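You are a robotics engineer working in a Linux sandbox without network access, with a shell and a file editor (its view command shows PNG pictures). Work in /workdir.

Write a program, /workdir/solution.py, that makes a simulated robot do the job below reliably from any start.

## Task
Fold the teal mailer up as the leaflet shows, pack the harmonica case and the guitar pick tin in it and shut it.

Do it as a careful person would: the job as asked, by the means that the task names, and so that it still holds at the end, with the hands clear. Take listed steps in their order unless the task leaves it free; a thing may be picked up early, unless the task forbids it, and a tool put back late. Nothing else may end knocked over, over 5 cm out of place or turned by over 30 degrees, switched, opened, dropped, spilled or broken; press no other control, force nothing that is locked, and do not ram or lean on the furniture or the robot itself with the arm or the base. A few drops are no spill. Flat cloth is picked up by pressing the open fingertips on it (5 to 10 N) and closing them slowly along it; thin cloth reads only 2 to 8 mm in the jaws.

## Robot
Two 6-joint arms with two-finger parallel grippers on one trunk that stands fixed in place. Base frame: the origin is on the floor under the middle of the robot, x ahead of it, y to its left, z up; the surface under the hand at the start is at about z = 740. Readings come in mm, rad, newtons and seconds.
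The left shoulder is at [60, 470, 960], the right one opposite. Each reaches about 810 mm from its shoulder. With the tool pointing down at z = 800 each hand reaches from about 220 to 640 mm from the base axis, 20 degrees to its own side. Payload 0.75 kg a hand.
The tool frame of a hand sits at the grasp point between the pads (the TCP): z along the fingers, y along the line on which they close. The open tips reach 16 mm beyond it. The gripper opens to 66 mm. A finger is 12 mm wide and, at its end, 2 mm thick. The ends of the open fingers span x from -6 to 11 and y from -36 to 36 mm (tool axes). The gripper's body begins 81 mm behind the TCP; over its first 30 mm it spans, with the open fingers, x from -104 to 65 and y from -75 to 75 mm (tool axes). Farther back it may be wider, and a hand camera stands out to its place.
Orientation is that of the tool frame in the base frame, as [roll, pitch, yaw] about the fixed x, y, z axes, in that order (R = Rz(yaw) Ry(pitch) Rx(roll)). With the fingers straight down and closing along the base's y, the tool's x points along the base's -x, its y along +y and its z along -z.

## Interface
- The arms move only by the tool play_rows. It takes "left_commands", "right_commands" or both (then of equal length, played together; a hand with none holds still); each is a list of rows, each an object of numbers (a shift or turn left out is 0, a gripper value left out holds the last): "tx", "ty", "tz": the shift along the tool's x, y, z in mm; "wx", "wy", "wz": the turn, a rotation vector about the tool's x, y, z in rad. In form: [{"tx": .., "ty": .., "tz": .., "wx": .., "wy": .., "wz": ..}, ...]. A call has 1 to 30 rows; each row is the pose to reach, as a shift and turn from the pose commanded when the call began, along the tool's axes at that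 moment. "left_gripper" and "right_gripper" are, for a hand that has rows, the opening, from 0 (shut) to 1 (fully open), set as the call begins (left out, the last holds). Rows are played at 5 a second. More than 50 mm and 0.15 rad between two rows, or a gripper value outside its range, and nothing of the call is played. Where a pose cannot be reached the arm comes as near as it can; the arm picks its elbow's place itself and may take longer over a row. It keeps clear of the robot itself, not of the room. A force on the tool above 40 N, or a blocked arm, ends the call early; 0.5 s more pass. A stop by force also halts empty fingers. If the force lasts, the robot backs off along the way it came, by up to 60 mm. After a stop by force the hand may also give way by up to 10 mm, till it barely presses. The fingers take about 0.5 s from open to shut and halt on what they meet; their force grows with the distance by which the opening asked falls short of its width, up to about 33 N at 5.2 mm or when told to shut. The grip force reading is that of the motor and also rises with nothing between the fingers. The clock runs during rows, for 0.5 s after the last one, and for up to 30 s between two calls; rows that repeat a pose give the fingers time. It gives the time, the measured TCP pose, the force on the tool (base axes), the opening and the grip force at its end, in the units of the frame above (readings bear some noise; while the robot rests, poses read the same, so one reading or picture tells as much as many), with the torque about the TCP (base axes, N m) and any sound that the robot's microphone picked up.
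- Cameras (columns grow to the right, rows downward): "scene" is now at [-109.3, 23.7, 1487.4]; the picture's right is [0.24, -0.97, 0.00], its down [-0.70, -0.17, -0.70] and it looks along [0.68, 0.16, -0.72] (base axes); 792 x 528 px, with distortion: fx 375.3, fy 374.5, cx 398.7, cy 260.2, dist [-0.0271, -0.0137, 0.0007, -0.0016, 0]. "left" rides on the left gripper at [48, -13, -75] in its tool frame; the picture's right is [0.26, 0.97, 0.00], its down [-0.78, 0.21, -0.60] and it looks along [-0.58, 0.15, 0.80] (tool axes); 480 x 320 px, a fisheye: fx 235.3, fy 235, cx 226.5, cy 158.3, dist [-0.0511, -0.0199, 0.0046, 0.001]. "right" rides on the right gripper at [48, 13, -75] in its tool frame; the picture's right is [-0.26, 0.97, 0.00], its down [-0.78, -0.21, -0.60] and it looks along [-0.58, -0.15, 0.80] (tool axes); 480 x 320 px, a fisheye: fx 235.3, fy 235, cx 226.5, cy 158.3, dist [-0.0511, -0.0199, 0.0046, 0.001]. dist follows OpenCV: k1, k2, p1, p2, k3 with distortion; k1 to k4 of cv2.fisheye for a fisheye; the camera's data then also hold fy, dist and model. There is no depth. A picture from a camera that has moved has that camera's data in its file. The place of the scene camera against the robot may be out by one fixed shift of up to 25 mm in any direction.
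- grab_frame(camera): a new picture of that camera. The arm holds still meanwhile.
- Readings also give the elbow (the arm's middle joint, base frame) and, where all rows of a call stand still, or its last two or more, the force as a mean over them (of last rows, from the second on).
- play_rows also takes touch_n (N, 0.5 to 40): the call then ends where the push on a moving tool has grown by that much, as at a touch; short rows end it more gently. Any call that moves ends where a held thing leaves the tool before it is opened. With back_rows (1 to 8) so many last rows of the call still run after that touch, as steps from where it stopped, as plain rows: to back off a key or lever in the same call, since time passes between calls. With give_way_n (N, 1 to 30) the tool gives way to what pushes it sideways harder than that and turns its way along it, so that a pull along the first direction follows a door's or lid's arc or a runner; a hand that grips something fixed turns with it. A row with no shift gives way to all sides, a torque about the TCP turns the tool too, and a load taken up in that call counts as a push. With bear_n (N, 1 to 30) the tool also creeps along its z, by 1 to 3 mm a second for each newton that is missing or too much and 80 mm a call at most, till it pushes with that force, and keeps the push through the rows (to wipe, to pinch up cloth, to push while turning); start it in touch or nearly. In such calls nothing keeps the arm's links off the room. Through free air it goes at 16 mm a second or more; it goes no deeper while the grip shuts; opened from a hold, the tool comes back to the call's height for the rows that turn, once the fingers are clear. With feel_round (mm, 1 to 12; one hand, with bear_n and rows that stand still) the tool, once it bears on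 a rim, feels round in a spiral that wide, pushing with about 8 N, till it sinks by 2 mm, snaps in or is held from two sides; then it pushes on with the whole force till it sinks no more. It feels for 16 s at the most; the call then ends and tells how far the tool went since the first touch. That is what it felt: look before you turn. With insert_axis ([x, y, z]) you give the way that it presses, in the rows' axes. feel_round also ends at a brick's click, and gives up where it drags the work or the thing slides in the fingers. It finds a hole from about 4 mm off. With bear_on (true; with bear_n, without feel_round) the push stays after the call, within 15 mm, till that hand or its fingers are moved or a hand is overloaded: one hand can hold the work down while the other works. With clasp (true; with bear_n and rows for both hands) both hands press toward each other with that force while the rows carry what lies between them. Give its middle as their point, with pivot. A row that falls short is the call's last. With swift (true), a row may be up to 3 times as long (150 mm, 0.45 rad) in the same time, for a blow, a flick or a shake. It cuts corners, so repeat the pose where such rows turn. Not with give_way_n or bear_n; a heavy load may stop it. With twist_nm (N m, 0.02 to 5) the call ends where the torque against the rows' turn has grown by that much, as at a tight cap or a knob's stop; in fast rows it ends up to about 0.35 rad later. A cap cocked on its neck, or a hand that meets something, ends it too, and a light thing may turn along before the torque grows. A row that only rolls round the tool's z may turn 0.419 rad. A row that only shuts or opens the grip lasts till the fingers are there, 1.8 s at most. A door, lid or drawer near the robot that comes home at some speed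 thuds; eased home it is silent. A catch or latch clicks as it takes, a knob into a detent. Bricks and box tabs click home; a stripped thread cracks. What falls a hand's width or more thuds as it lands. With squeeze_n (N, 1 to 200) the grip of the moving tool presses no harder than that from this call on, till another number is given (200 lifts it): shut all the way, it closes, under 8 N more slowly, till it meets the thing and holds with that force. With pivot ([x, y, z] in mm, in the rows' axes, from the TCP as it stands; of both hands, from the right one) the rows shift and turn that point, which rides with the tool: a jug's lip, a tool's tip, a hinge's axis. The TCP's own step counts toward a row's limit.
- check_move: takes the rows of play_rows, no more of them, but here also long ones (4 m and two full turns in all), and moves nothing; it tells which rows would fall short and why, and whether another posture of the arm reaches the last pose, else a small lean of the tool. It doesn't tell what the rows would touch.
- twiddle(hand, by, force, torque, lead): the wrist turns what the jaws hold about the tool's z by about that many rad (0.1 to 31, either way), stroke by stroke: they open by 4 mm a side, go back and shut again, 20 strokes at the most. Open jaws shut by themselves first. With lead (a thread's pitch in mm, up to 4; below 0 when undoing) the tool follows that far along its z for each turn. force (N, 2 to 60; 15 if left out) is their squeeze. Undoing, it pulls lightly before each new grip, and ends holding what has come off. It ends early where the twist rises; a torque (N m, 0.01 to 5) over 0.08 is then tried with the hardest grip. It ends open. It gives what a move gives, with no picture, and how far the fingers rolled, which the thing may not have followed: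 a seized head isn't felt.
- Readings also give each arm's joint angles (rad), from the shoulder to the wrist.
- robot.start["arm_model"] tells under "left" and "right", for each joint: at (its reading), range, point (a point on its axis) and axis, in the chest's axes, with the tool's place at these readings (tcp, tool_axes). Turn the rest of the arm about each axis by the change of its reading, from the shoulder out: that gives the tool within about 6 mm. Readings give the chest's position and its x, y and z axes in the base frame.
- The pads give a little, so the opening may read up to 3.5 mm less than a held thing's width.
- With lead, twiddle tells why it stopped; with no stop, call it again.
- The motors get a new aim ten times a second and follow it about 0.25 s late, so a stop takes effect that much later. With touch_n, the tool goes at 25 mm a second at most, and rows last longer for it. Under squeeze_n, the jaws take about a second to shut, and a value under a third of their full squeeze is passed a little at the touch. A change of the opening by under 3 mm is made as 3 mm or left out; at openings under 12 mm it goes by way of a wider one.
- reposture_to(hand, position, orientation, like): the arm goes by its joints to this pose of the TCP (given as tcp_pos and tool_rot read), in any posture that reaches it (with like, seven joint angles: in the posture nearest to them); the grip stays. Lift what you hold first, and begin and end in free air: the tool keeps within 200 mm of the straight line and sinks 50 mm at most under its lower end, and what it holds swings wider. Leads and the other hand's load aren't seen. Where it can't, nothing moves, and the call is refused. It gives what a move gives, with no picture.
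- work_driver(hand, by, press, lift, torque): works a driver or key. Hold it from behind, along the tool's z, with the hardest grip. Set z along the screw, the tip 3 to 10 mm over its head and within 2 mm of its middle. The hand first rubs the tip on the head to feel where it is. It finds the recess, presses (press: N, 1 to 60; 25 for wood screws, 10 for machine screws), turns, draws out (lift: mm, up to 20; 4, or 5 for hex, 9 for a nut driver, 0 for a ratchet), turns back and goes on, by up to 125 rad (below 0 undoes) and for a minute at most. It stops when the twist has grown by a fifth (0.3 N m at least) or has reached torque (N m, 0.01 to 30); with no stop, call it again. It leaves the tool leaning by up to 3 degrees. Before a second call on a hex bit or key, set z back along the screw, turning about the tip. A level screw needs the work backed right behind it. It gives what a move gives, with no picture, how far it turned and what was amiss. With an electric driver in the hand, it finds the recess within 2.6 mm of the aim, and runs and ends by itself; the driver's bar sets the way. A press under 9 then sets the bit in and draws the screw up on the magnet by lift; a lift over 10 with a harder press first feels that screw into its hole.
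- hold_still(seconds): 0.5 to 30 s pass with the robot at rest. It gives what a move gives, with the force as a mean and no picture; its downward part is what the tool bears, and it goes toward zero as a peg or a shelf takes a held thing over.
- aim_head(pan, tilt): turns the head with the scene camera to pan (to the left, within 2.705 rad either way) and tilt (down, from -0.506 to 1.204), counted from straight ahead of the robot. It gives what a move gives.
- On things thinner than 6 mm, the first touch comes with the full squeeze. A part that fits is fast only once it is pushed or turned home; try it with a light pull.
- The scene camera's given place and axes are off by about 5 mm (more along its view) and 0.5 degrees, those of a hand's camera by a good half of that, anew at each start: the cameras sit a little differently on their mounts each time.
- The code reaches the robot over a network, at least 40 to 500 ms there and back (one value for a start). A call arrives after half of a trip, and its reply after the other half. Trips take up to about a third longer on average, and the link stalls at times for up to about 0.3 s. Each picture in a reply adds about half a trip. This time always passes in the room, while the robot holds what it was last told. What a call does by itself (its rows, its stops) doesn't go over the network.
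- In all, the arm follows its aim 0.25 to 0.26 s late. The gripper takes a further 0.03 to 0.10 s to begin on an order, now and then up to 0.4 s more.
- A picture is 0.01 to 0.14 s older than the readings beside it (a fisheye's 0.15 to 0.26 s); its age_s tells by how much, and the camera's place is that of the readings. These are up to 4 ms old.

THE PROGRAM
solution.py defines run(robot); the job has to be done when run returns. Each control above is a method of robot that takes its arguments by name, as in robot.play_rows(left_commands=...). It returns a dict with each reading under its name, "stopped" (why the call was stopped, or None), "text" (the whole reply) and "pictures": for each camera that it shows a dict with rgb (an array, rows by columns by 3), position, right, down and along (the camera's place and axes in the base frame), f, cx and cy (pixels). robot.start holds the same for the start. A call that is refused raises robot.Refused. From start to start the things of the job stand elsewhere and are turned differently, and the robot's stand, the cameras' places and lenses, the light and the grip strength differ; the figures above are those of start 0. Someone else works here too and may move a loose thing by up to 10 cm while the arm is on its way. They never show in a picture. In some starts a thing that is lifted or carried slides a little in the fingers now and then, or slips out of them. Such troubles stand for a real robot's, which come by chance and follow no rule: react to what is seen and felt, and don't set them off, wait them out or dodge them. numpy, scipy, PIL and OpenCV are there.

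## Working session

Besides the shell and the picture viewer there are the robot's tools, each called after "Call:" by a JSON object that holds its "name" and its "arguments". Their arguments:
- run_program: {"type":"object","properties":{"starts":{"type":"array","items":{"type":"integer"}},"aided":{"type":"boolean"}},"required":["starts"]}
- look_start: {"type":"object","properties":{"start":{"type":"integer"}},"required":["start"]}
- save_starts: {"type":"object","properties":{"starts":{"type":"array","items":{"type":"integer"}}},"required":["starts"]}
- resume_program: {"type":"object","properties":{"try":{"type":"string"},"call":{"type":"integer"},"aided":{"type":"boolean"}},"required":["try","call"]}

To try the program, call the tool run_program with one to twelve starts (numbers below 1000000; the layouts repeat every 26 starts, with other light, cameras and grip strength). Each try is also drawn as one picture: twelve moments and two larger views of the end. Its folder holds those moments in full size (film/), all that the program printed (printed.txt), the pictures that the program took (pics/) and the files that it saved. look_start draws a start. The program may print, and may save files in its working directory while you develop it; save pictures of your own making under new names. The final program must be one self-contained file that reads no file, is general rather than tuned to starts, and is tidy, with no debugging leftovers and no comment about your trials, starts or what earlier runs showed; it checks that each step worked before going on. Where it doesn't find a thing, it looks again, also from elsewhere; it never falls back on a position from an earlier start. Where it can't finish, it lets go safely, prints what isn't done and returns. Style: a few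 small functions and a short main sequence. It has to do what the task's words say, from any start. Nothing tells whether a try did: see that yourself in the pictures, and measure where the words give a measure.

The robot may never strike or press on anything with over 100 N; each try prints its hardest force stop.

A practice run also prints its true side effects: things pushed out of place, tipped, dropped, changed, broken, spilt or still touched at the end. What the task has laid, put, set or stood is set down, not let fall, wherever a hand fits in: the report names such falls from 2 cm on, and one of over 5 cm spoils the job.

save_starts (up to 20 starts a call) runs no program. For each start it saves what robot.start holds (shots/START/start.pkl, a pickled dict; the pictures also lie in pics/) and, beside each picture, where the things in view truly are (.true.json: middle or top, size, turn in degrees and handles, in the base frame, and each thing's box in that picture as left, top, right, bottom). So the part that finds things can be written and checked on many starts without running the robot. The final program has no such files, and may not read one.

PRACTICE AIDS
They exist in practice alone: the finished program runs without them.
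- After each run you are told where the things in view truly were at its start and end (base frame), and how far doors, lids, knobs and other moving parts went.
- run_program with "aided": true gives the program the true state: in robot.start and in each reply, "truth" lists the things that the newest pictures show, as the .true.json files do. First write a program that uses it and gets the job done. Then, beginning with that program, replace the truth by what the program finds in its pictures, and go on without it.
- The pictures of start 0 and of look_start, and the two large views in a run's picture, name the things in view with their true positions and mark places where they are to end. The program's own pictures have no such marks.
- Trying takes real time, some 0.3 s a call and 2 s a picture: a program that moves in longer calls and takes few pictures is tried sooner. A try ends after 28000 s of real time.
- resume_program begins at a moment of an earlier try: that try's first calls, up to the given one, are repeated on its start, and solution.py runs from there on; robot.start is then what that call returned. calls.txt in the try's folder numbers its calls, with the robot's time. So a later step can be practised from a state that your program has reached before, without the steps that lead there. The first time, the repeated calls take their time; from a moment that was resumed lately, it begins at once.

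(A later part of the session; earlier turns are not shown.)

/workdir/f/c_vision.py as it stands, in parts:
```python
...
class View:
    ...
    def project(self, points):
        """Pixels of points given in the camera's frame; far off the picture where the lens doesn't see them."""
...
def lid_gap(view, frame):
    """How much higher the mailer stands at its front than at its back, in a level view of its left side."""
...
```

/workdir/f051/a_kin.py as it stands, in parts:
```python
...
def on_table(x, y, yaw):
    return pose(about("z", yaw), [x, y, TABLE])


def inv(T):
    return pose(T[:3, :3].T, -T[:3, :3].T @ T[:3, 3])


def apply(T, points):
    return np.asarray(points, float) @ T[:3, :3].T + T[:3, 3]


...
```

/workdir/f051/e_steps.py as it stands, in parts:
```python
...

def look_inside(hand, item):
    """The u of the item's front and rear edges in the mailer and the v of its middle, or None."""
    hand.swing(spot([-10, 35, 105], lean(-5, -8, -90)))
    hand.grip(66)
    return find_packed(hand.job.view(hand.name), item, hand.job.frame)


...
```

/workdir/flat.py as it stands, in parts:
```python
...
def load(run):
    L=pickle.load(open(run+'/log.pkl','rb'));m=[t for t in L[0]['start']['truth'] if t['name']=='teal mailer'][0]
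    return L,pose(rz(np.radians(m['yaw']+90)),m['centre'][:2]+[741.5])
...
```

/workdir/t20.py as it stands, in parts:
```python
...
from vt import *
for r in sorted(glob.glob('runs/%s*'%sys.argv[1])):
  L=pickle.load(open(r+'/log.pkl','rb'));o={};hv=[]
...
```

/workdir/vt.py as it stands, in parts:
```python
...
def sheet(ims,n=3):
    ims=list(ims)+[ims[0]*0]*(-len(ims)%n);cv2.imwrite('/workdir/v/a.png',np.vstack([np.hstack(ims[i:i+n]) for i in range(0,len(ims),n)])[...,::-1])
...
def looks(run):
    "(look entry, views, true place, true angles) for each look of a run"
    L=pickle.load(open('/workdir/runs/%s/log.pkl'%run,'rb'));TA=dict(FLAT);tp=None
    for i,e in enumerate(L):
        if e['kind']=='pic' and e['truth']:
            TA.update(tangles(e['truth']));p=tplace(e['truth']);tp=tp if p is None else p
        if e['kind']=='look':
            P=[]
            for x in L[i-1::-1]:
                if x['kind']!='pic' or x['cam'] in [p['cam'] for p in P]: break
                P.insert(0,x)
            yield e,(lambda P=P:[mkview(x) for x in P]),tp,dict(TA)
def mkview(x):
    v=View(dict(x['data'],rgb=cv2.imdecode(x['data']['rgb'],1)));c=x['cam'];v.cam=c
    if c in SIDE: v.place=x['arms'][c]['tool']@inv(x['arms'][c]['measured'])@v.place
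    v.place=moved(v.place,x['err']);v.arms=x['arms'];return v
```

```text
truly, at the end (base frame, mm): teal mailer middle [391.0, -2.0, 741.0], turned -92.0 degrees; teal mailer right wall top middle [387.0, -88.0, 806.0], turned to 93.2 degrees (shut 90.0, open 0.0); teal mailer left wall top middle [394.0, 83.0, 806.0], turned to 93.0 degrees (shut 90.0, open 0.0); teal mailer right outer wall middle [387.0, -91.0, 774.0], turned to 89.6 degrees (shut 90.0, open 0.0); teal mailer left outer wall middle [395.0, 86.0, 774.0], turned to 89.6 degrees (shut 90.0, open 0.0); teal mailer right inner wall middle [388.0, -84.0, 774.0], turned to 86.2 degrees (shut 90.0, open 0.0); teal mailer left inner wall middle [394.0, 79.0, 774.0], turned to 86.4 degrees (shut 90.0, open 0.0); teal mailer lid middle [391.0, -2.0, 804.0], turned to 91.5 degrees (shut 90.0, open 0.0); teal mailer front wall middle [337.0, 0.0, 774.0], turned to 89.4 degrees (shut 90.0, open 0.0); linen napkin middle [618.0, -482.0, 757.0], its own corners [[640.0, -467.0, 741.0], [658.0, -564.0, 743.0], [679.0, -558.0, 761.0], [628.0, -349.0, 741.0]], 28% lying open; blue shorts middle [504.0, 632.0, 766.0], its own corners (two of the hem, then the upper outer ends) [[427.0, 659.0, 741.0], [603.0, 670.0, 741.0], [493.0, 627.0, 761.0], [483.0, 657.0, 768.0]], the middle of its top edge [432.0, 671.0, 765.0], 21% lying open
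truly, parts that move: teal mailer left wall top turns from 90 (shut) to 0 (open) degrees: 0 at the start, -4.9 to 98.9 on the way, 93 at the end; teal mailer left inner wall turns from 90 (shut) to 0 (open) degrees: 0 at the start, 0 to 107.1 on the way, 86.4 at the end; teal mailer left back ear turns from 90 (shut) to 0 (open) degrees: 0 at the start, -76.1 to 172 on the way, 89.5 at the end; teal mailer left outer wall turns from 90 (shut) to 0 (open) degrees: -0 at the start, -0 to 90.6 on the way, 89.6 at the end; teal mailer left lid wing turns from 90 (shut) to 0 (open) degrees: 0 at the start, -1.2 to 121.5 on the way, 89.1 at the end; teal mailer right inner wall turns from 90 (shut) to 0 (open) degrees: 0 at the start, 0 to 106.7 on the way, 86.2 at the end; teal mailer right wall top turns from 90 (shut) to 0 (open) degrees: 0 at the start, -6.2 to 98.9 on the way, 93.2 at the end; teal mailer left front ear turns from 90 (shut) to 0 (open) degrees: -0 at the start, -39.9 to 172 on the way, 90 at the end
The mailer is packed and shut.

start 110: the program ran to its end; ended at 990 s after 615 calls; force stops 0; side effects: none; picture: runs/051_start110/film.png
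truly, at the start (base frame, mm): teal mailer middle [429.0, 88.0, 741.0], turned -48.0 degrees; harmonica case middle [404.0, 413.0, 751.0], turned -172.0 degrees; teal mailer inside top [432.0, 91.0, 743.0], turned -48.0 degrees; guitar pick tin middle [453.0, -245.0, 749.0], turned 150.0 degrees; teal mailer left lid wing middle [488.0, 278.0, 741.0], turned to 0.0 degrees (shut 90.0, open 0.0); teal mailer left back ear middle [419.0, 226.0, 741.0], turned to 0.0 degrees (shut 90.0, open 0.0); teal mailer front wall middle [365.0, 30.0, 741.0], turned to 0.0 degrees (shut 90.0, open 0.0); teal mailer right front ear middle [439.0, -50.0, 741.0], turned to -0.0 degrees (shut 90.0, open 0.0); teal mailer left inner wall middle [300.0, 230.0, 741.0], turned to 0.0 degrees (shut 90.0, open 0.0); teal mailer left wall top middle [323.0, 204.0, 741.0], turned to 0.0 degrees (shut 90.0, open 0.0); teal mailer left outer wall middle [348.0, 177.0, 741.0], turned to -0.0 degrees (shut 90.0, open 0.0); teal mailer lid middle [556.0, 203.0, 741.0], turned to -0.0 degrees (shut 90.0, open 0.0); teal mailer left front ear middle [293.0, 111.0, 741.0], turned to -0.0 degrees (shut 90.0, open 0.0); teal mailer tuck flap middle [616.0, 258.0, 741.0], turned to -0.0 degrees (shut 90.0, open 0.0); teal mailer back wall middle [493.0, 146.0, 741.0], turned to -0.0 degrees (shut 90.0, open 0.0); teal mailer right outer wall middle [510.0, -2.0, 741.0], turned to -0.0 degrees (shut 90.0, open 0.0)
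truly, at the end (base frame, mm): teal mailer middle [381.0, 1.0, 741.0], turned -92.0 degrees; teal mailer left wall top middle [384.0, 87.0, 806.0], turned to 93.2 degrees (shut 90.0, open 0.0); teal mailer right wall top middle [378.0, -84.0, 806.0], turned to 93.7 degrees (shut 90.0, open 0.0); teal mailer left outer wall middle [384.0, 90.0, 774.0], turned to 89.6 degrees (shut 90.0, open 0.0); teal mailer right outer wall middle [378.0, -87.0, 774.0], turned to 89.6 degrees (shut 90.0, open 0.0); teal mailer left inner wall middle [384.0, 83.0, 774.0], turned to 86.1 degrees (shut 90.0, open 0.0); teal mailer right inner wall middle [378.0, -80.0, 774.0], turned to 85.7 degrees (shut 90.0, open 0.0); teal mailer lid middle [381.0, 1.0, 804.0], turned to 91.5 degrees (shut 90.0, open 0.0); teal mailer front wall middle [326.0, 3.0, 774.0], turned to 89.4 degrees (shut 90.0, open 0.0); teal mailer tuck flap middle [329.0, 3.0, 773.0], turned to 88.1 degrees (shut 90.0, open 0.0); teal mailer back wall middle [434.0, 0.0, 774.0], turned to 91.0 degrees (shut 90.0, open 0.0)
truly, parts that move: teal mailer left lid wing turns from 90 (shut) to 0 (open) degrees: 0 at the start, -1.5 to 122.2 on the way, 89.1 at the end; teal mailer left back ear turns from 90 (shut) to 0 (open) degrees: 0 at the start, -77.9 to 172 on the way, 89.5 at the end; teal mailer front wall turns from 90 (shut) to 0 (open) degrees: 0 at the start, 0 to 151.3 on the way, 89.4 at the end; teal mailer right front ear turns from 90 (shut) to 0 (open) degrees: -0 at the start, -44.8 to 172 on the way, 89.7 at the end; teal mailer left inner wall turns from 90 (shut) to 0 (open) degrees: 0 at the start, 0 to 108.1 on the way, 86.1 at the end; teal mailer left wall top turns from 90 (shut) to 0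 (open) degrees: 0 at the start, -5.9 to 99 on the way, 93.2 at the end; teal mailer left outer wall turns from 90 (shut) to 0 (open) degrees: -0 at the start, -0 to 90.6 on the way, 89.6 at the end; teal mailer lid turns from 90 (shut) to 0 (open) degrees: -0 at the start, -85.4 to 91.5 on the way, 91.5 at the end
The mailer is packed and shut.

start 111: the program ran to its end; ended at 1045 s after 653 calls; force stops 0; side effects: none; picture: runs/051_start111/film.png
truly, at the start (base frame, mm): teal mailer middle [370.0, 9.0, 741.0], turned -58.0 degrees; harmonica case middle [336.0, 350.0, 751.0], turned -66.0 degrees; teal mailer inside top [373.0, 11.0, 743.0], turned -58.0 degrees; guitar pick tin middle [345.0, -268.0, 749.0], turned -44.0 degrees; teal mailer right front ear middle [356.0, -128.0, 741.0], turned to -0.0 degrees (shut 90.0, open 0.0); teal mailer front wall middle [297.0, -37.0, 741.0], turned to 0.0 degrees (shut 90.0, open 0.0); teal mailer right outer wall middle [434.0, -93.0, 741.0], turned to -0.0 degrees (shut 90.0, open 0.0); teal mailer right wall top middle [453.0, -124.0, 741.0], turned to 0.0 degrees (shut 90.0, open 0.0); teal mailer left back ear middle [384.0, 146.0, 741.0], turned to 0.0 degrees (shut 90.0, open 0.0); teal mailer left lid wing middle [461.0, 186.0, 741.0], turned to 0.0 degrees (shut 90.0, open 0.0); teal mailer left wall top middle [286.0, 142.0, 741.0], turned to 0.0 degrees (shut 90.0, open 0.0); teal mailer right inner wall middle [472.0, -154.0, 741.0], turned to 0.0 degrees (shut 90.0, open 0.0); teal mailer left inner wall middle [268.0, 172.0, 741.0], turned to 0.0 degrees (shut 90.0, open 0.0); teal mailer left outer wall middle [305.0, 111.0, 741.0], turned to -0.0 degrees (shut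 90.0, open 0.0); teal mailer right back ear middle [500.0, -38.0, 741.0], turned to 0.0 degrees (shut 90.0, open 0.0); teal mailer left front ear middle [240.0, 56.0, 741.0], turned to -0.0 degrees (shut 90.0, open 0.0)
truly, at the end (base frame, mm): teal mailer middle [380.0, -3.0, 741.0], turned -91.0 degrees; teal mailer right wall top middle [379.0, -88.0, 806.0], turned to 93.3 degrees (shut 90.0, open 0.0); teal mailer left wall top middle [382.0, 82.0, 806.0], turned to 93.0 degrees (shut 90.0, open 0.0); teal mailer right outer wall middle [379.0, -91.0, 774.0], turned to 89.6 degrees (shut 90.0, open 0.0); teal mailer left outer wall middle [382.0, 86.0, 774.0], turned to 89.6 degrees (shut 90.0, open 0.0); teal mailer right lid wing middle [380.0, -80.0, 780.0], turned to 89.1 degrees (shut 90.0, open 0.0); teal mailer right inner wall middle [379.0, -84.0, 774.0], turned to 86.1 degrees (shut 90.0, open 0.0); teal mailer left inner wall middle [382.0, 79.0, 774.0], turned to 86.3 degrees (shut 90.0, open 0.0); teal mailer lid middle [381.0, -3.0, 804.0], turned to 91.5 degrees (shut 90.0, open 0.0); teal mailer front wall middle [326.0, -2.0, 774.0], turned to 89.3 degrees (shut 90.0, open 0.0); teal mailer tuck flap middle [329.0, -2.0, 773.0], turned to 88.1 degrees (shut 90.0, open 0.0); teal mailer back wall middle [434.0, -4.0, 774.0], turned to 91.0 degrees (shut 90.0, open 0.0); linen napkin middle [625.0, -487.0, 757.0], its own corners [[646.0, -473.0, 741.0], [662.0, -570.0, 743.0], [683.0, -565.0, 761.0], [639.0, -354.0, 741.0]], 28% lying open
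truly, parts that move: teal mailer right front ear turns from 90 (shut) to 0 (open) degrees: -0 at the start, -54.1 to 172 on the way, 89.5 at the end; teal mailer front wall turns from 90 (shut) to 0 (open) degrees: 0 at the start, 0 to 153.8 on the way, 89.3 at the end; teal mailer right outer wall turns from 90 (shut) to 0 (open) degrees: -0 at the start, -0 to 90.6 on the way, 89.6 at the end; teal mailer right wall top turns from 90 (shut) to 0 (open) degrees: 0 at the start, -6.9 to 99 on the way, 93.3 at the end; teal mailer left back ear turns from 90 (shut) to 0 (open) degrees: 0 at the start, -76.9 to 172 on the way, 89.5 at the end; teal mailer left lid wing turns from 90 (shut) to 0 (open) degrees: 0 at the start, -1.5 to 126.5 on the way, 89.1 at the end; teal mailer left wall top turns from 90 (shut) to 0 (open) degrees: 0 at the start, -5.7 to 99 on the way, 93 at the end; teal mailer right inner wall turns from 90 (shut) to 0 (open) degrees: 0 at the start, 0 to 106.9 on the way, 86.1 at the end
The mailer is packed and shut.

start 112: the program ran to its end; ended at 935 s after 639 calls; force stops 0; side effects: none; picture: runs/051_start112/film.png
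truly, at the start (base frame, mm): teal mailer middle [372.0, -13.0, 741.0], turned -134.0 degrees; harmonica case middle [370.0, 323.0, 751.0], turned 110.0 degrees; teal mailer inside top [375.0, -16.0, 743.0], turned -134.0 degrees; guitar pick tin middle [316.0, -311.0, 749.0], turned -68.0 degrees; teal mailer right lid wing middle [425.0, -205.0, 741.0], turned to 0.0 degrees (shut 90.0, open 0.0); teal mailer right back ear middle [357.0, -151.0, 741.0], turned to 0.0 degrees (shut 90.0, open 0.0); teal mailer lid middle [495.0, -133.0, 741.0], turned to -0.0 degrees (shut 90.0, open 0.0); teal mailer back wall middle [434.0, -74.0, 741.0], turned to -0.0 degrees (shut 90.0, open 0.0); teal mailer tuck flap middle [553.0, -189.0, 741.0], turned to -0.0 degrees (shut 90.0, open 0.0); teal mailer right outer wall middle [288.0, -100.0, 741.0], turned to -0.0 degrees (shut 90.0, open 0.0); teal mailer right wall top middle [263.0, -126.0, 741.0], turned to 0.0 degrees (shut 90.0, open 0.0); teal mailer right inner wall middle [238.0, -151.0, 741.0], turned to 0.0 degrees (shut 90.0, open 0.0); teal mailer left front ear middle [386.0, 124.0, 741.0], turned to -0.0 degrees (shut 90.0, open 0.0); teal mailer front wall middle [310.0, 47.0, 741.0], turned to 0.0 degrees (shut 90.0, open 0.0); teal mailer left lid wing middle [565.0, -60.0, 741.0], turned to 0.0 degrees (shut 90.0, open 0.0); teal mailer left outer wall middle [456.0, 73.0, 741.0], turned to -0.0 degrees (shut 90.0, open 0.0)
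truly, at the end (base frame, mm): teal mailer middle [383.0, 0.0, 741.0], turned -92.0 degrees; teal mailer right wall top middle [381.0, -85.0, 806.0], turned to 93.5 degrees (shut 90.0, open 0.0); teal mailer left wall top middle [386.0, 86.0, 806.0], turned to 93.5 degrees (shut 90.0, open 0.0); teal mailer right outer wall middle [381.0, -88.0, 774.0], turned to 89.6 degrees (shut 90.0, open 0.0); teal mailer left outer wall middle [386.0, 89.0, 774.0], turned to 89.6 degrees (shut 90.0, open 0.0); teal mailer right lid wing middle [383.0, -77.0, 780.0], turned to 89.1 degrees (shut 90.0, open 0.0); teal mailer right inner wall middle [381.0, -81.0, 774.0], turned to 85.9 degrees (shut 90.0, open 0.0); teal mailer left inner wall middle [385.0, 82.0, 774.0], turned to 85.8 degrees (shut 90.0, open 0.0); teal mailer lid middle [384.0, 0.0, 804.0], turned to 91.5 degrees (shut 90.0, open 0.0); teal mailer front wall middle [329.0, 2.0, 774.0], turned to 89.4 degrees (shut 90.0, open 0.0); teal mailer back wall middle [437.0, -1.0, 774.0], turned to 91.0 degrees (shut 90.0, open 0.0); linen napkin middle [583.0, -563.0, 757.0], its own corners [[606.0, -552.0, 741.0], [610.0, -651.0, 743.0], [631.0, -648.0, 761.0], [613.0, -433.0, 741.0]], 28% lying open
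truly, parts that move: teal mailer right lid wing turns from 90 (shut) to 0 (open) degrees: 0 at the start, 0 to 114.3 on the way, 89.1 at the end; teal mailer right back ear turns from 90 (shut) to 0 (open) degrees: 0 at the start, -78.1 to 172 on the way, 89.5 at the end; teal mailer lid turns from 90 (shut) to 0 (open) degrees: -0 at the start, -83.9 to 91.5 on the way, 91.5 at the end; teal mailer back wall turns from 90 (shut) to 0 (open) degrees: -0 at the start, -0 to 161.1 on the way, 91 at the end; teal mailer tuck flap turns from 90 (shut) to 0 (open) degrees: -0 at the start, -0 to 131.7 on the way, 88.1 at the end; teal mailer right outer wall turns from 90 (shut) to 0 (open) degrees: -0 at the start, -0 to 90.5 on the way, 89.6 at the end; teal mailer right wall top turns from 90 (shut) to 0 (open) degrees: 0 at the start, -5.7 to 98.8 on the way, 93.5 at the end; teal mailer right inner wall turns from 90 (shut) to 0 (open) degrees: 0 at the start, 0 to 109.6 on the way, 85.9 at the end
The mailer is packed and shut.

start 113: the program ran to its end; ended at 1109 s after 627 calls; force stops 0; side effects: none; picture: runs/051_start113/film.png
truly, at the start (base frame, mm): teal mailer middle [351.0, 6.0, 741.0], turned -119.0 degrees; harmonica case middle [298.0, 367.0, 751.0], turned 36.0 degrees; teal mailer inside top [354.0, 4.0, 743.0], turned -119.0 degrees; guitar pick tin middle [361.0, -298.0, 749.0], turned 15.0 degrees; teal mailer left front ear middle [329.0, 142.0, 741.0], turned to -0.0 degrees (shut 90.0, open 0.0); teal mailer right outer wall middle [292.0, -100.0, 741.0], turned to -0.0 degrees (shut 90.0, open 0.0); teal mailer right back ear middle [373.0, -131.0, 741.0], turned to 0.0 degrees (shut 90.0, open 0.0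); teal mailer left outer wall middle [409.0, 112.0, 741.0], turned to -0.0 degrees (shut 90.0, open 0.0); teal mailer right wall top middle [275.0, -132.0, 741.0], turned to 0.0 degrees (shut 90.0, open 0.0); teal mailer left wall top middle [426.0, 143.0, 741.0], turned to 0.0 degrees (shut 90.0, open 0.0); teal mailer front wall middle [275.0, 47.0, 741.0], turned to 0.0 degrees (shut 90.0, open 0.0); teal mailer back wall middle [427.0, -36.0, 741.0], turned to -0.0 degrees (shut 90.0, open 0.0); teal mailer left inner wall middle [443.0, 174.0, 741.0], turned to 0.0 degrees (shut 90.0, open 0.0); teal mailer right inner wall middle [258.0, -163.0, 741.0], turned to 0.0 degrees (shut 90.0, open 0.0); teal mailer right front ear middle [224.0, -49.0, 741.0], turned to -0.0 degrees (shut 90.0, open 0.0); teal mailer right lid wing middle [452.0, -166.0, 741.0], turned to 0.0 degrees (shut 90.0, open 0.0)
truly, at the end (base frame, mm): teal mailer middle [377.0, -10.0, 741.0], turned -92.0 degrees; teal mailer right wall top middle [374.0, -96.0, 806.0], turned to 93.4 degrees (shut 90.0, open 0.0); teal mailer left wall top middle [381.0, 75.0, 806.0], turned to 93.0 degrees (shut 90.0, open 0.0); teal mailer right outer wall middle [374.0, -99.0, 774.0], turned to 89.6 degrees (shut 90.0, open 0.0); teal mailer right lid wing middle [376.0, -88.0, 780.0], turned to 89.1 degrees (shut 90.0, open 0.0); teal mailer right inner wall middle [374.0, -92.0, 774.0], turned to 86.0 degrees (shut 90.0, open 0.0); teal mailer left outer wall middle [381.0, 78.0, 774.0], turned to 89.6 degrees (shut 90.0, open 0.0); teal mailer left inner wall middle [380.0, 71.0, 774.0], turned to 86.4 degrees (shut 90.0, open 0.0); teal mailer lid middle [378.0, -10.0, 804.0], turned to 91.5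 degrees (shut 90.0, open 0.0); teal mailer front wall middle [323.0, -8.0, 774.0], turned to 89.4 degrees (shut 90.0, open 0.0); teal mailer back wall middle [431.0, -13.0, 774.0], turned to 91.0 degrees (shut 90.0, open 0.0); linen napkin middle [622.0, -493.0, 757.0], its own corners [[643.0, -478.0, 741.0], [663.0, -575.0, 743.0], [683.0, -569.0, 761.0], [631.0, -360.0, 741.0]], 28% lying open; blue shorts middle [498.0, 620.0, 766.0], its own corners (two of the hem, then the upper outer ends) [[421.0, 646.0, 741.0], [597.0, 659.0, 741.0], [488.0, 615.0, 761.0], [477.0, 645.0, 768.0]], the middle of its top edge [426.0, 658.0, 765.0], 21% lying open
truly, parts that move: teal mailer left front ear turns from 90 (shut) to 0 (open) degrees: -0 at the start, -55.5 to 172 on the way, 90 at the end; teal mailer right outer wall turns from 90 (shut) to 0 (open) degrees: -0 at the start, -0 to 90.6 on the way, 89.6 at the end; teal mailer right back ear turns from 90 (shut) to 0 (open) degrees: 0 at the start, -77.8 to 172 on the way, 89.5 at the end; teal mailer left outer wall turns from 90 (shut) to 0 (open) degrees: -0 at the start, -0 to 90.6 on the way, 89.6 at the end; teal mailer right wall top turns from 90 (shut) to 0 (open) degrees: 0 at the start, -6 to 98.9 on the way, 93.4 at the end; teal mailer left wall top turns from 90 (shut) to 0 (open) degrees: 0 at the start, -5.6 to 98.9 on the way, 93 at the end; teal mailer front wall turns from 90 (shut) to 0 (open) degrees: 0 at the start, 0 to 154.1 on the way, 89.4 at the end; teal mailer back wall turns from 90 (shut) to 0 (open) degrees: -0 at the start, -0 to 161 on the way, 91 at the end
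The mailer is packed and shut.

start 117: the program ran to its end; ended at 1046 s after 648 calls; force stops 1, the hardest at 40 N; side effects: none; picture: runs/051_start117/film.png
truly, at the start (base frame, mm): teal mailer middle [321.0, -48.0, 741.0], turned -77.0 degrees; harmonica case middle [467.0, 251.0, 751.0], turned -63.0 degrees; teal mailer inside top [325.0, -47.0, 743.0], turned -77.0 degrees; guitar pick tin middle [288.0, -330.0, 749.0], turned -79.0 degrees; teal mailer right wall top middle [358.0, -200.0, 741.0], turned to 0.0 degrees (shut 90.0, open 0.0); teal mailer right outer wall middle [350.0, -165.0, 741.0], turned to -0.0 degrees (shut 90.0, open 0.0); teal mailer right inner wall middle [366.0, -234.0, 741.0], turned to 0.0 degrees (shut 90.0, open 0.0); teal mailer right back ear middle [430.0, -134.0, 741.0], turned to 0.0 degrees (shut 90.0, open 0.0); teal mailer left back ear middle [379.0, 78.0, 741.0], turned to 0.0 degrees (shut 90.0, open 0.0); teal mailer left outer wall middle [293.0, 70.0, 741.0], turned to -0.0 degrees (shut 90.0, open 0.0); teal mailer left wall top middle [285.0, 105.0, 741.0], turned to 0.0 degrees (shut 90.0, open 0.0); teal mailer right front ear middle [264.0, -173.0, 741.0], turned to -0.0 degrees (shut 90.0, open 0.0); teal mailer left inner wall middle [277.0, 139.0, 741.0], turned to 0.0 degrees (shut 90.0, open 0.0); teal mailer left lid wing middle [465.0, 90.0, 741.0], turned to 0.0 degrees (shut 90.0, open 0.0); teal mailer left front ear middle [213.0, 39.0, 741.0], turned to -0.0 degrees (shut 90.0, open 0.0); teal mailer back wall middle [406.0, -27.0, 741.0], turned to -0.0 degrees (shut 90.0, open 0.0)
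truly, at the end (base frame, mm): teal mailer middle [374.0, -10.0, 741.0], turned -91.0 degrees; teal mailer right wall top middle [373.0, -95.0, 806.0], turned to 92.9 degrees (shut 90.0, open 0.0); teal mailer right outer wall middle [373.0, -99.0, 774.0], turned to 89.6 degrees (shut 90.0, open 0.0); teal mailer left wall top middle [375.0, 75.0, 806.0], turned to 92.8 degrees (shut 90.0, open 0.0); teal mailer right lid wing middle [374.0, -88.0, 780.0], turned to 89.1 degrees (shut 90.0, open 0.0); teal mailer right inner wall middle [373.0, -92.0, 774.0], turned to 86.5 degrees (shut 90.0, open 0.0); teal mailer left outer wall middle [375.0, 78.0, 774.0], turned to 89.6 degrees (shut 90.0, open 0.0); teal mailer left inner wall middle [375.0, 71.0, 774.0], turned to 86.5 degrees (shut 90.0, open 0.0); teal mailer lid middle [374.0, -10.0, 804.0], turned to 91.5 degrees (shut 90.0, open 0.0); teal mailer front wall middle [320.0, -9.0, 774.0], turned to 89.4 degrees (shut 90.0, open 0.0); teal mailer back wall middle [427.0, -11.0, 774.0], turned to 91.0 degrees (shut 90.0, open 0.0); mailer leaflet middle [714.0, -235.0, 873.0], turned -100.0 degrees; linen napkin middle [463.0, -609.0, 757.0], its own corners [[488.0, -600.0, 741.0], [479.0, -699.0, 743.0], [500.0, -699.0, 761.0], [510.0, -483.0, 741.0]], 28% lying open; blue shorts middle [663.0, 494.0, 766.0], its own corners (two of the hem, then the upper outer ends) [[597.0, 540.0, 741.0], [769.0, 503.0, 741.0], [652.0, 492.0, 761.0], [650.0, 523.0, 768.0]], the middle of its top edge [605.0, 551.0, 765.0], 21% lying open
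truly, parts that move: teal mailer right wall top turns from 90 (shut) to 0 (open) degrees: 0 at the start, -4.6 to 94 on the way, 92.9 at the end; teal mailer right outer wall turns from 90 (shut) to 0 (open) degrees: -0 at the start, -0.2 to 91.2 on the way, 89.6 at the end; teal mailer right inner wall turns from 90 (shut) to 0 (open) degrees: 0 at the start, -0.4 to 110.1 on the way, 86.5 at the end; teal mailer right back ear turns from 90 (shut) to 0 (open) degrees: 0 at the start, -78.2 to 172 on the way, 89.5 at the end; teal mailer left back ear turns from 90 (shut) to 0 (open) degrees: 0 at the start, -78.2 to 172 on the way, 89.5 at the end; teal mailer left outer wall turns from 90 (shut) to 0 (open) degrees: -0 at the start, -0 to 90.8 on the way, 89.6 at the end; teal mailer left wall top turns from 90 (shut) to 0 (open) degrees: 0 at the start, 0 to 93.1 on the way, 92.8 at the end; teal mailer right front ear turns from 90 (shut) to 0 (open) degrees: -0 at the start, -41.6 to 172 on the way, 89.5 at the end
fold the right front ear: the right arm finds no way to [ 330. -236.  892.]
fold the right front ear: stopped in row 1 (left hand): the force on the tool passed its limit at 40 N (the readings are from after the stop); the commanded pose is now the measured one
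The mailer is packed and shut.

start 120: the program ran to its end; ended at 1052 s after 668 calls; force stops 0; side effects: none; picture: runs/051_start120/film.png
truly, at the start (base frame, mm): teal mailer middle [368.0, 5.0, 741.0], turned -48.0 degrees; harmonica case middle [321.0, 349.0, 751.0], turned 80.0 degrees; teal mailer inside top [371.0, 7.0, 743.0], turned -48.0 degrees; guitar pick tin middle [378.0, -272.0, 749.0], turned -88.0 degrees; teal mailer front wall middle [305.0, -53.0, 741.0], turned to 0.0 degrees (shut 90.0, open 0.0); teal mailer right front ear middle [378.0, -133.0, 741.0], turned to -0.0 degrees (shut 90.0, open 0.0); teal mailer right outer wall middle [450.0, -85.0, 741.0], turned to -0.0 degrees (shut 90.0, open 0.0); teal mailer right wall top middle [474.0, -112.0, 741.0], turned to 0.0 degrees (shut 90.0, open 0.0); teal mailer left front ear middle [232.0, 28.0, 741.0], turned to -0.0 degrees (shut 90.0, open 0.0); teal mailer left back ear middle [358.0, 142.0, 741.0], turned to 0.0 degrees (shut 90.0, open 0.0); teal mailer left lid wing middle [428.0, 195.0, 741.0], turned to 0.0 degrees (shut 90.0, open 0.0); teal mailer right inner wall middle [497.0, -138.0, 741.0], turned to 0.0 degrees (shut 90.0, open 0.0); teal mailer back wall middle [433.0, 63.0, 741.0], turned to -0.0 degrees (shut 90.0, open 0.0); teal mailer right back ear middle [505.0, -19.0, 741.0], turned to 0.0 degrees (shut 90.0, open 0.0); teal mailer left outer wall middle [287.0, 94.0, 741.0], turned to -0.0 degrees (shut 90.0, open 0.0); teal mailer left wall top middle [263.0, 121.0, 741.0], turned to 0.0 degrees (shut 90.0, open 0.0)
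truly, at the end (base frame, mm): teal mailer middle [364.0, -4.0, 741.0], turned -90.0 degrees; teal mailer right wall top middle [363.0, -89.0, 806.0], turned to 93.4 degrees (shut 90.0, open 0.0); teal mailer left wall top middle [364.0, 81.0, 806.0], turned to 93.2 degrees (shut 90.0, open 0.0); teal mailer right outer wall middle [363.0, -92.0, 774.0], turned to 89.6 degrees (shut 90.0, open 0.0); teal mailer left outer wall middle [364.0, 85.0, 774.0], turned to 89.6 degrees (shut 90.0, open 0.0); teal mailer right lid wing middle [365.0, -81.0, 780.0], turned to 89.1 degrees (shut 90.0, open 0.0); teal mailer right inner wall middle [363.0, -85.0, 774.0], turned to 86.0 degrees (shut 90.0, open 0.0); teal mailer left inner wall middle [364.0, 78.0, 774.0], turned to 86.2 degrees (shut 90.0, open 0.0); teal mailer lid middle [364.0, -4.0, 804.0], turned to 91.5 degrees (shut 90.0, open 0.0); teal mailer front wall middle [310.0, -3.0, 774.0], turned to 89.4 degrees (shut 90.0, open 0.0); teal mailer back wall middle [417.0, -4.0, 774.0], turned to 91.0 degrees (shut 90.0, open 0.0); mailer leaflet middle [751.0, 167.0, 873.0], turned -78.0 degrees; linen napkin middle [677.0, -457.0, 757.0], its own corners [[698.0, -441.0, 741.0], [722.0, -537.0, 743.0], [742.0, -530.0, 761.0], [679.0, -323.0, 741.0]], 28% lying open
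truly, parts that move: teal mailer front wall turns from 90 (shut) to 0 (open) degrees: 0 at the start, 0 to 148.8 on the way, 89.4 at the end; teal mailer right front ear turns from 90 (shut) to 0 (open) degrees: -0 at the start, -35.3 to 172 on the way, 89.5 at the end; teal mailer right outer wall turns from 90 (shut) to 0 (open) degrees: -0 at the start, -0 to 90.5 on the way, 89.6 at the end; teal mailer right wall top turns from 90 (shut) to 0 (open) degrees: 0 at the start, -4.1 to 98.8 on the way, 93.4 at the end; teal mailer left front ear turns from 90 (shut) to 0 (open) degrees: -0 at the start, -35.2 to 172 on the way, 89.8 at the end; teal mailer left back ear turns from 90 (shut) to 0 (open) degrees: 0 at the start, -78 to 172 on the way, 89.5 at the end; teal mailer left lid wing turns from 90 (shut) to 0 (open) degrees: 0 at the start, -1.5 to 126.1 on the way, 89.1 at the end; teal mailer right inner wall turns from 90 (shut) to 0 (open) degrees: 0 at the start, 0 to 109.4 on the way, 86 at the end
pack the pick tin: the guitar pick tin isn't in the fingers
The mailer is packed and shut.
```

```bash
cd /workdir && cp -r f f051; ls runs | tail -12
```

```text
051_start104
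051_start105
051_start106
051_start107
051_start108
051_start109
051_start110
051_start111
051_start112
051_start113
051_start117
051_start120
```

View /workdir/runs/051_start117/film.png

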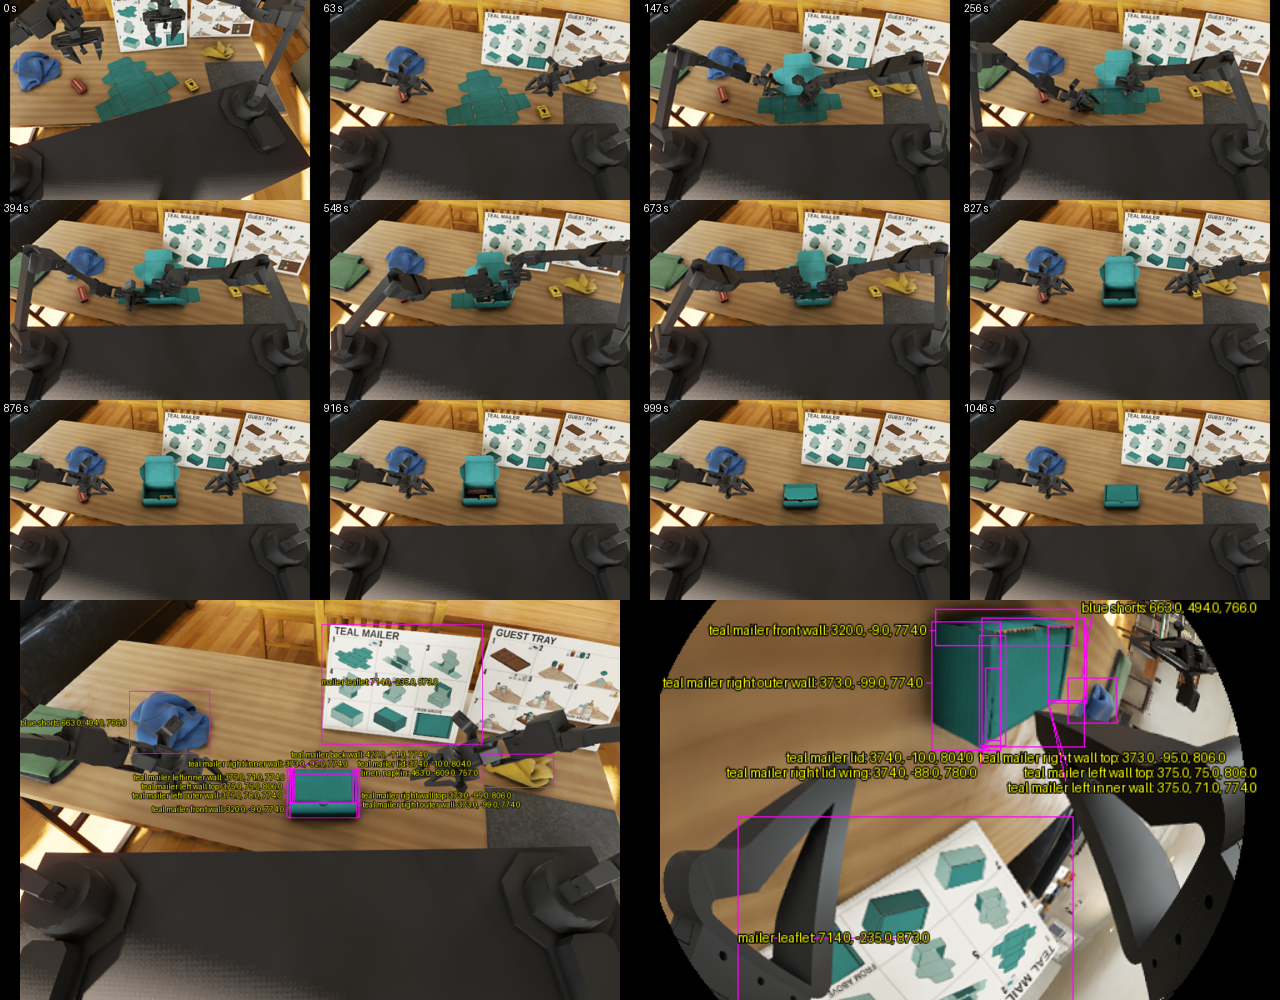

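```bash
cd /workdir && cat > t22.py <<'E'
"packed view + side view for each start of a run"
from vt import *
ims=[]
for r in sorted(glob.glob('runs/%s*'%sys.argv[1])):
    L=pickle.load(open(r+'/log.pkl','rb'));P=[(i,e) for i,e in enumerate(L) if e['kind']=='pic']
    a=[e for i,e in P if L[i-1].get('where','').startswith('look_inside')][-1]
    b=[e for i,e in P if L[i-1].get('where','').startswith('is_shut')]
    print(r,[lid_gap(mkview(e),on_table(*e['place'])) for e in b])
    va,vb=mkview(a),mkview(b[-1])
    def crop(v,e,z,w,h):
        c=v.project(apply(inv(v.place)@on_table(*e['place']),[0,0,z]));x,y=np.clip(c-[w/2,h/2],0,[480-w,320-h]).astype(int);return v.lens['rgb'][y:y+h,x:x+w]
    im=np.hstack([crop(va,a,30,270,300),crop(vb,b[-1],40,200,300)]).copy();cv2.putText(im,r[14:],(5,20),0,.7,(255,255,0),2);ims.append(im)
sheet(ims,4)
E
python3 t22.py 051; for s in 104 108 117; do ./rep 051_start$s | grep -B4 -A3 '!!' | cut -c1-150; echo; done
```

```text
runs/051_start104 [np.float64(0.5)]
runs/051_start105 [np.float64(0.5)]
runs/051_start106 [np.float64(1.0)]
runs/051_start107 [np.float64(0.5)]
runs/051_start108 [np.float64(-0.5)]
runs/051_start109 [np.float64(0.0)]
runs/051_start110 [np.float64(-0.5)]
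runs/051_start111 [np.float64(0.0)]
runs/051_start112 [np.float64(1.0)]
runs/051_start113 [np.float64(0.0)]
runs/051_start117 [np.float64(0.5)]
runs/051_start120 [np.float64(-0.5)]
 166 fold back wall         406 -0 1 e0,0,0 | rfe 3  
 204 fold back wall         409 2 1 e0,0,0 | FR -3 BA 89 LI -50 lbe -46 rbe -44  
 218 fold front wall        409 3 1 e0,0,0 | rw -25  
 252 fold front wall        413 4 -3 e0,0,0 | FR 52 rfe -3  
  !! 276 MISHAP fold the front wall: Mishap('stopped in row 22 (right hand): the force on the tool passed its limit at 40 N (the readings are from aft
 291 fold front wall        427 12 -8 e0,0,0 | FR 78 BA 86 lfe -10 rfe -9 rw -0  
 326 fold front wall        416 2 -2 e0,0,0 | ro -3  
 350 fold front wall        417 2 -2 e0,0,0 | FR 89 lfe -26 rfe -24  

 284 fold front wall        424 11 -3 e0,0,0 | FR 51  
 331 fold front wall        428 12 -4 e0,0,0 | FR 89 lfe -31 rfe -30  
 390 fold left back ear     427 14 -2 e0,0,0 | LI -42 lbe 101  
 434 fold left front ear    448 -3 -16 e0,0,0 | lfe -1 ro -3  
  !! 434 MISHAP fold the left front ear: Mishap('the left front ear stands at -1 degrees')
 443 fold left front ear    445 -1 -17 e0,0,0 | lw -5 ri 3 rfe -33  
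 478 fold left front ear    422 1 -3 e0,0,0 | FR 84 BA 86 lw 0  
 529 fold left front ear    424 2 -3 e0,0,0 | FR 88 lfe 99  
--
 806 fold side walls        420 4 -2 e0,0,0 | lt 10 lbe 97 rt 9 ri 6  
 859 fold side walls        428 4 -2 e0,0,0 | BA 90 lo 90 lt 90 li 90 lbe 90 lfe 90 ro 90 rt 90 ri 90 rbe 90 rfe 90  
 930 fold tuck flap         397 2 -1 e0,0,0 | LI -45 FL 54  
 954 fold left wing         398 2 -1 e0,0,0 | LI -37 lw 66  
  !! 996 REFUSED reposture_to it found no way there; nothing moved
1001 fold right wing        398 2 -1 e0,0,0 | rw 63  
1052 pack pick tin          399 2 -1 e0,0,0 | FL 51  
1159 shut lid               397 4 -0 e0,0,0 | BA 93 LI -2 lw 62 rw 59  

 371 fold left back ear     411 1 1 e0,0,0 | LI -44 lbe 101 lfe -17  
 408 fold left front ear    412 1 0 e0,0,0 | lfe 99  
 424 fold right back ear    412 1 -0 e0,0,0 | lfe 103  
 457 fold right back ear    409 -0 -3 e0,0,0 | BA 92 lo -3 lfe 105 rbe 99  
  !! 488 REFUSED reposture_to it found no way there; nothing moved
  !! 488 REFUSED reposture_to it found no way there; nothing moved
  !! 488 REFUSED reposture_to it found no way there; nothing moved
  !! 488 MISHAP fold the right front ear: Mishap('the right arm finds no way to [ 330. -236.  892.]')
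 503 fold right front ear   386 -68 3 e0,0,0 | FR 80 BA 86 lbe 82 lfe 98 rfe 98  
 517 raise right side       388 -69 2 e0,0,0 | rfe 101  
 563 raise right side       389 -66 2 e0,0,0 | ro 49 rt 4 ri 8 rbe 96 rfe 96  
```

View /workdir/v/a.png

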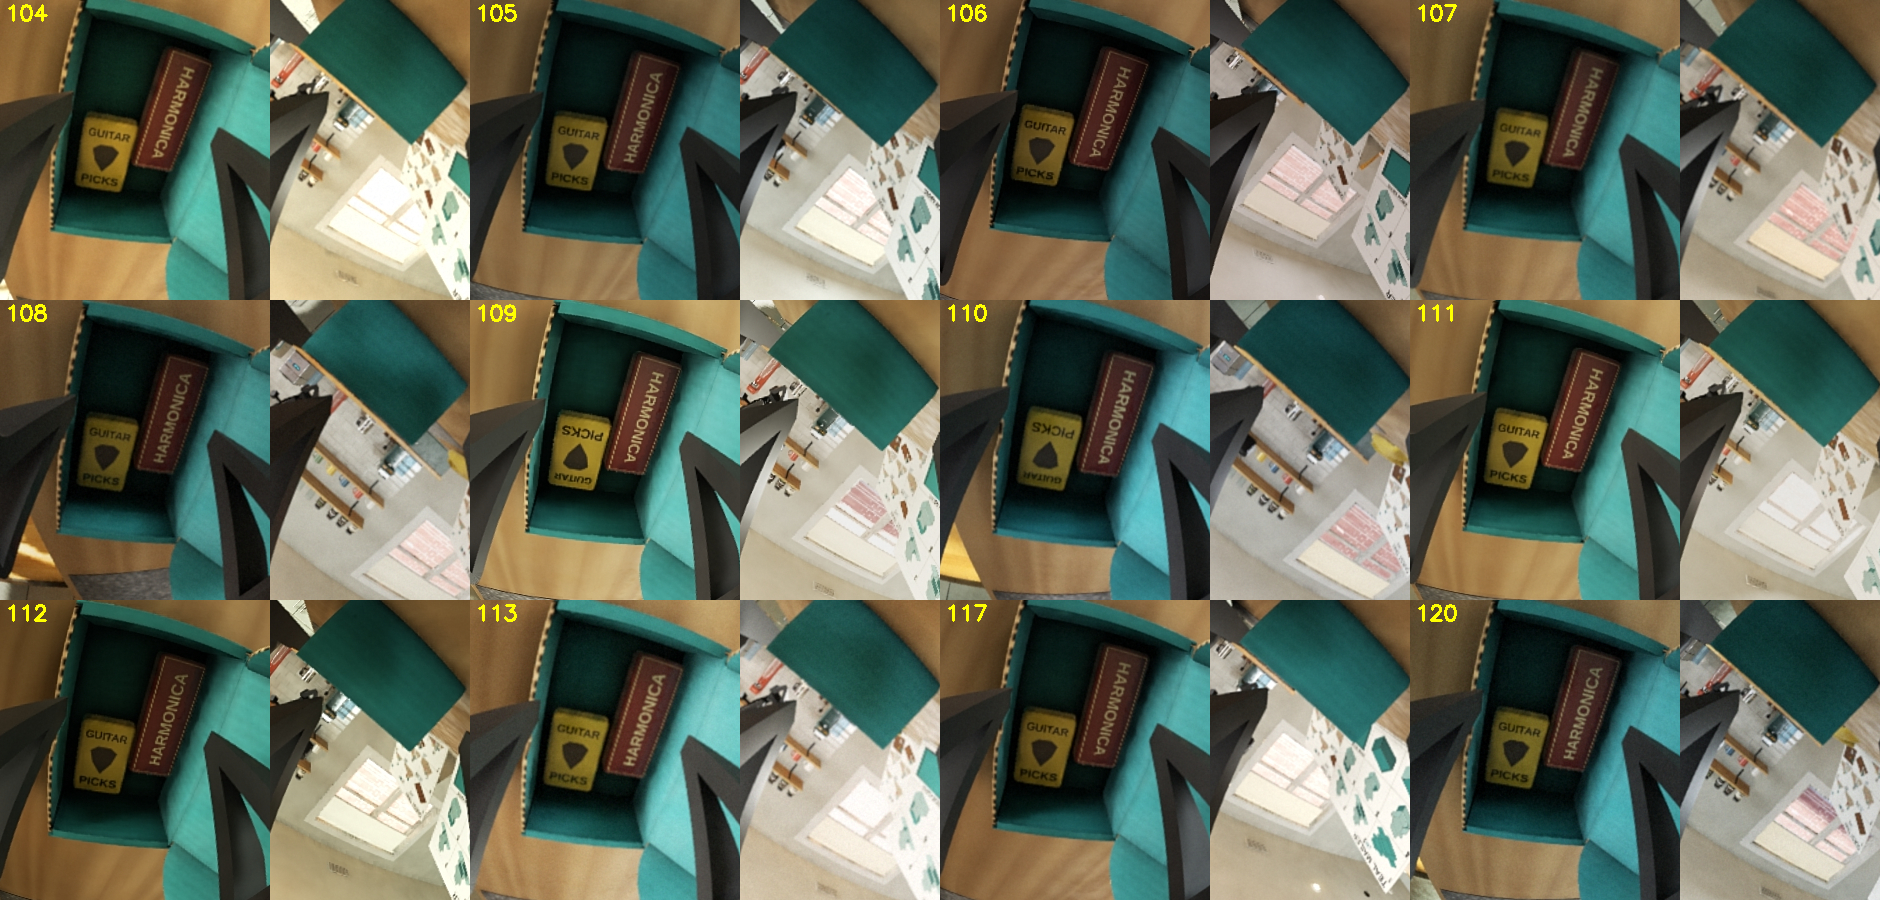

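```bash
cd /workdir && ./rep 051_start117 "fold the right front" | tail -22 | cut -c1-200; echo; ./rep 051_start117 | sed -n '14,40p' | cut -c1-150; echo; ./rep 051_start104 "fold the front" | sed -n '26,50p' | cut -c1-200
```

```text
   473 fold_ear:25     r -41,53,28 lag 4,2,0 F -3,3,2 w36.3
   474 fold_ear:27     r -46,55,28 lag 2,0,0 F 2,-2,-3 w24.8
   475 fold_ear:27     r -50,55,28 lag 0,-0,-0 F 2,-3,-3 w15.5
   478 fold_ear:28     r -54,55,28 lag 1,1,-0 F 3,-3,0 w6.3
   480 fold_ear:32     r -50,56,27 lag 2,-0,1 F -4,2,1 w14.1
   481 fold_ear:32     r -46,57,27 lag 2,-1,1 F -4,3,2 w22.2
   483 fold_ear:32     r -40,56,28 lag 1,0,0 F -2,3,2 w31.4
   484 fold_ear:32     r -34,57,29 lag -2,-1,-0 F -2,1,5 w46.2
   488 fold_ear:33     r -49,142,48 lag 13,13,1 F 4,-14,-9 w49.2
  !! 488 REFUSED reposture_to it found no way there; nothing moved
  !! 488 REFUSED reposture_to it found no way there; nothing moved
  !! 488 REFUSED reposture_to it found no way there; nothing moved
  !! 488 MISHAP fold the right front ear: Mishap('the right arm finds no way to [ 330. -236.  892.]')
   490                 l -20,-8,5 lag 0,0,0 F -0,-0,-0 w0.0 r -47,145,49 lag 0,-0,0 F -0,1,-0 w57.4
   490                 r -47,145,48 lag -0,-0,0 F -0,1,-0 w65.1
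   492                 r -49,226,86 lag 2,-0,3 F 2,-0,-4 w65.1
   496                 r -69,228,141 lag 0,-0,-1 F 3,-2,-1 w65.1
   497                
   499                 l -47,13,104 lag -0,-0,2 F 3,-3,-1 w0.0
   501                 l -90,221,142 lag 1,0,-2 F 4,-1,-1 w0.0
   503                 l -90,221,142 lag 1,0,-2 F 2,-0,-2 w65.9
 503 fold right front ear   386 -68 3 e0,0,0 | FR 80 BA 86 lbe 82 lfe 98 rfe 98  

  !! 488 MISHAP fold the right front ear: Mishap('the right arm finds no way to [ 330. -236.  892.]')
 503 fold right front ear   386 -68 3 e0,0,0 | FR 80 BA 86 lbe 82 lfe 98 rfe 98  
 517 raise right side       388 -69 2 e0,0,0 | rfe 101  
 563 raise right side       389 -66 2 e0,0,0 | ro 49 rt 4 ri 8 rbe 96 rfe 96  
 579 raise left side        390 -67 3 e0,0,0 | ro 45 rt 7 ri 12  
 630 raise left side        391 -71 3 e0,0,0 | lo 46 lt 11 li 5 lbe 85 lfe 93 rbe 99  
 638 fold side walls        392 -68 2 e0,0,0 | lbe 92 lfe 96 ro 49 ri 4 rfe 99  
 687 fold side walls        403 -68 2 e0,0,0 | FR 88 BA 90 lo 90 lt 90 li 90 lfe 90 ro 90 rt 90 ri 90 rbe 90 rfe 90 rw 3  
 712 seat side walls        397 0 -0 e0,0,0 | LI -47  
 748 fold tuck flap         398 1 -0 e0,0,0 | FL 54  
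 770 fold left wing         398 1 -0 e0,0,0 | LI -39 lw 66 rw 7  
 786 fold right wing        399 -0 -1 e0,0,0 | rw 3  
 812 fold right wing        399 -0 -0 e0,0,0 | FL 50 rw 64  
 841 pack pick tin          399 -1 -1 e0,0,0 | FL 53  
 900 pack harmonica case    400 -1 -0 e0,0,0 | FL 50  
 925 shut lid               402 -1 -1 e0,0,0 | FL 53  
 953 shut lid               400 1 1 e0,0,0 | BA 92 LI 0 lw 62 rw 60  
 999 shut lid               388 -5 0 e0,0,0 | LI 46 lw 92 rw 90  
1007 shut lid               388 -5 0 e0,0,0 | lw 90  
1038 shut lid               383 -11 -1 e0,0,0 | LI 84 FL 89  

   243 raise_wall:19  
   245 raise_wall:20   l -43,79,57 lag -11,-7,-1 F 0,1,-0 w66.0
   248 raise_wall:21   l -74,70,61 lag 1,-0,-1 F 1,-1,2 w65.8
   249 raise_wall:22   l -102,132,90 lag 1,1,1 F 1,-2,-4 w65.8
   252 raise_wall:23   l -77,224,140 lag 2,-1,0 F 1,-1,-3 w65.8
 252 fold front wall        413 4 -3 e0,0,0 | FR 52 rfe -3  
   254 fold_front:14   r 0,23,4 lag -2,1,-0 F -0,2,4 w0.0
   255 fold_front:14   r -14,53,106 lag -1,-1,-0 F 3,-3,-1 w0.0
   257 fold_front:14   r -71,231,142 lag -2,1,-2 F 4,-1,-1 w0.0
   258 fold_front:14   r -71,233,142 lag -2,-1,-2 F 1,-1,-1 w66.0
   260 fold_front:14   r -71,233,142 lag -2,-1,-2 F 2,-1,-1 w0.0
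   262 fold_front:14   r -1,51,104 lag -1,-2,1 F -3,4,1 w0.0
   264 fold_front:14   r 32,46,11 lag -1,-1,1 F -3,5,1 w0.0
   265 fold_front:14   r 33,45,5 lag -2,0,-3 F -3,6,6 w0.0
   266 fold_front:14   r 33,44,4 lag -0,1,1 F 0,4,18 w0.0
 266 fold front wall        414 5 -3 e0,0,0 |   
   270 fold_front:17   l -126,57,96 lag 1,-1,1 F -1,3,0 w65.8
   271 fold_front:18   l -102,41,34 lag 1,-0,-1 F -5,4,4 w0.0
   276 bend:14         l 1,50,36 lag 0,0,0 F -0,1,2 w0.0 r 33,45,4 lag 0,-0,0 F -0,1,0 w0.0
  !! 276 MISHAP fold the front wall: Mishap('stopped in row 22 (right hand): the force on the tool passed its limit at 40 N (the readings are from after the stop); the commanded pose is now the measur
   278                 l -1,48,36 lag 2,2,-0 F -0,-1,2 w7.8
   279                 l -60,85,91 lag 0,-2,2 F 3,-2,-3 w8.0
   284                 l -95,216,141 lag 1,1,-1 F 3,-1,-2 w8.0
   285                 l -95,216,141 lag 1,1,-1 F 2,-1,-2 w65.8
   286                
```

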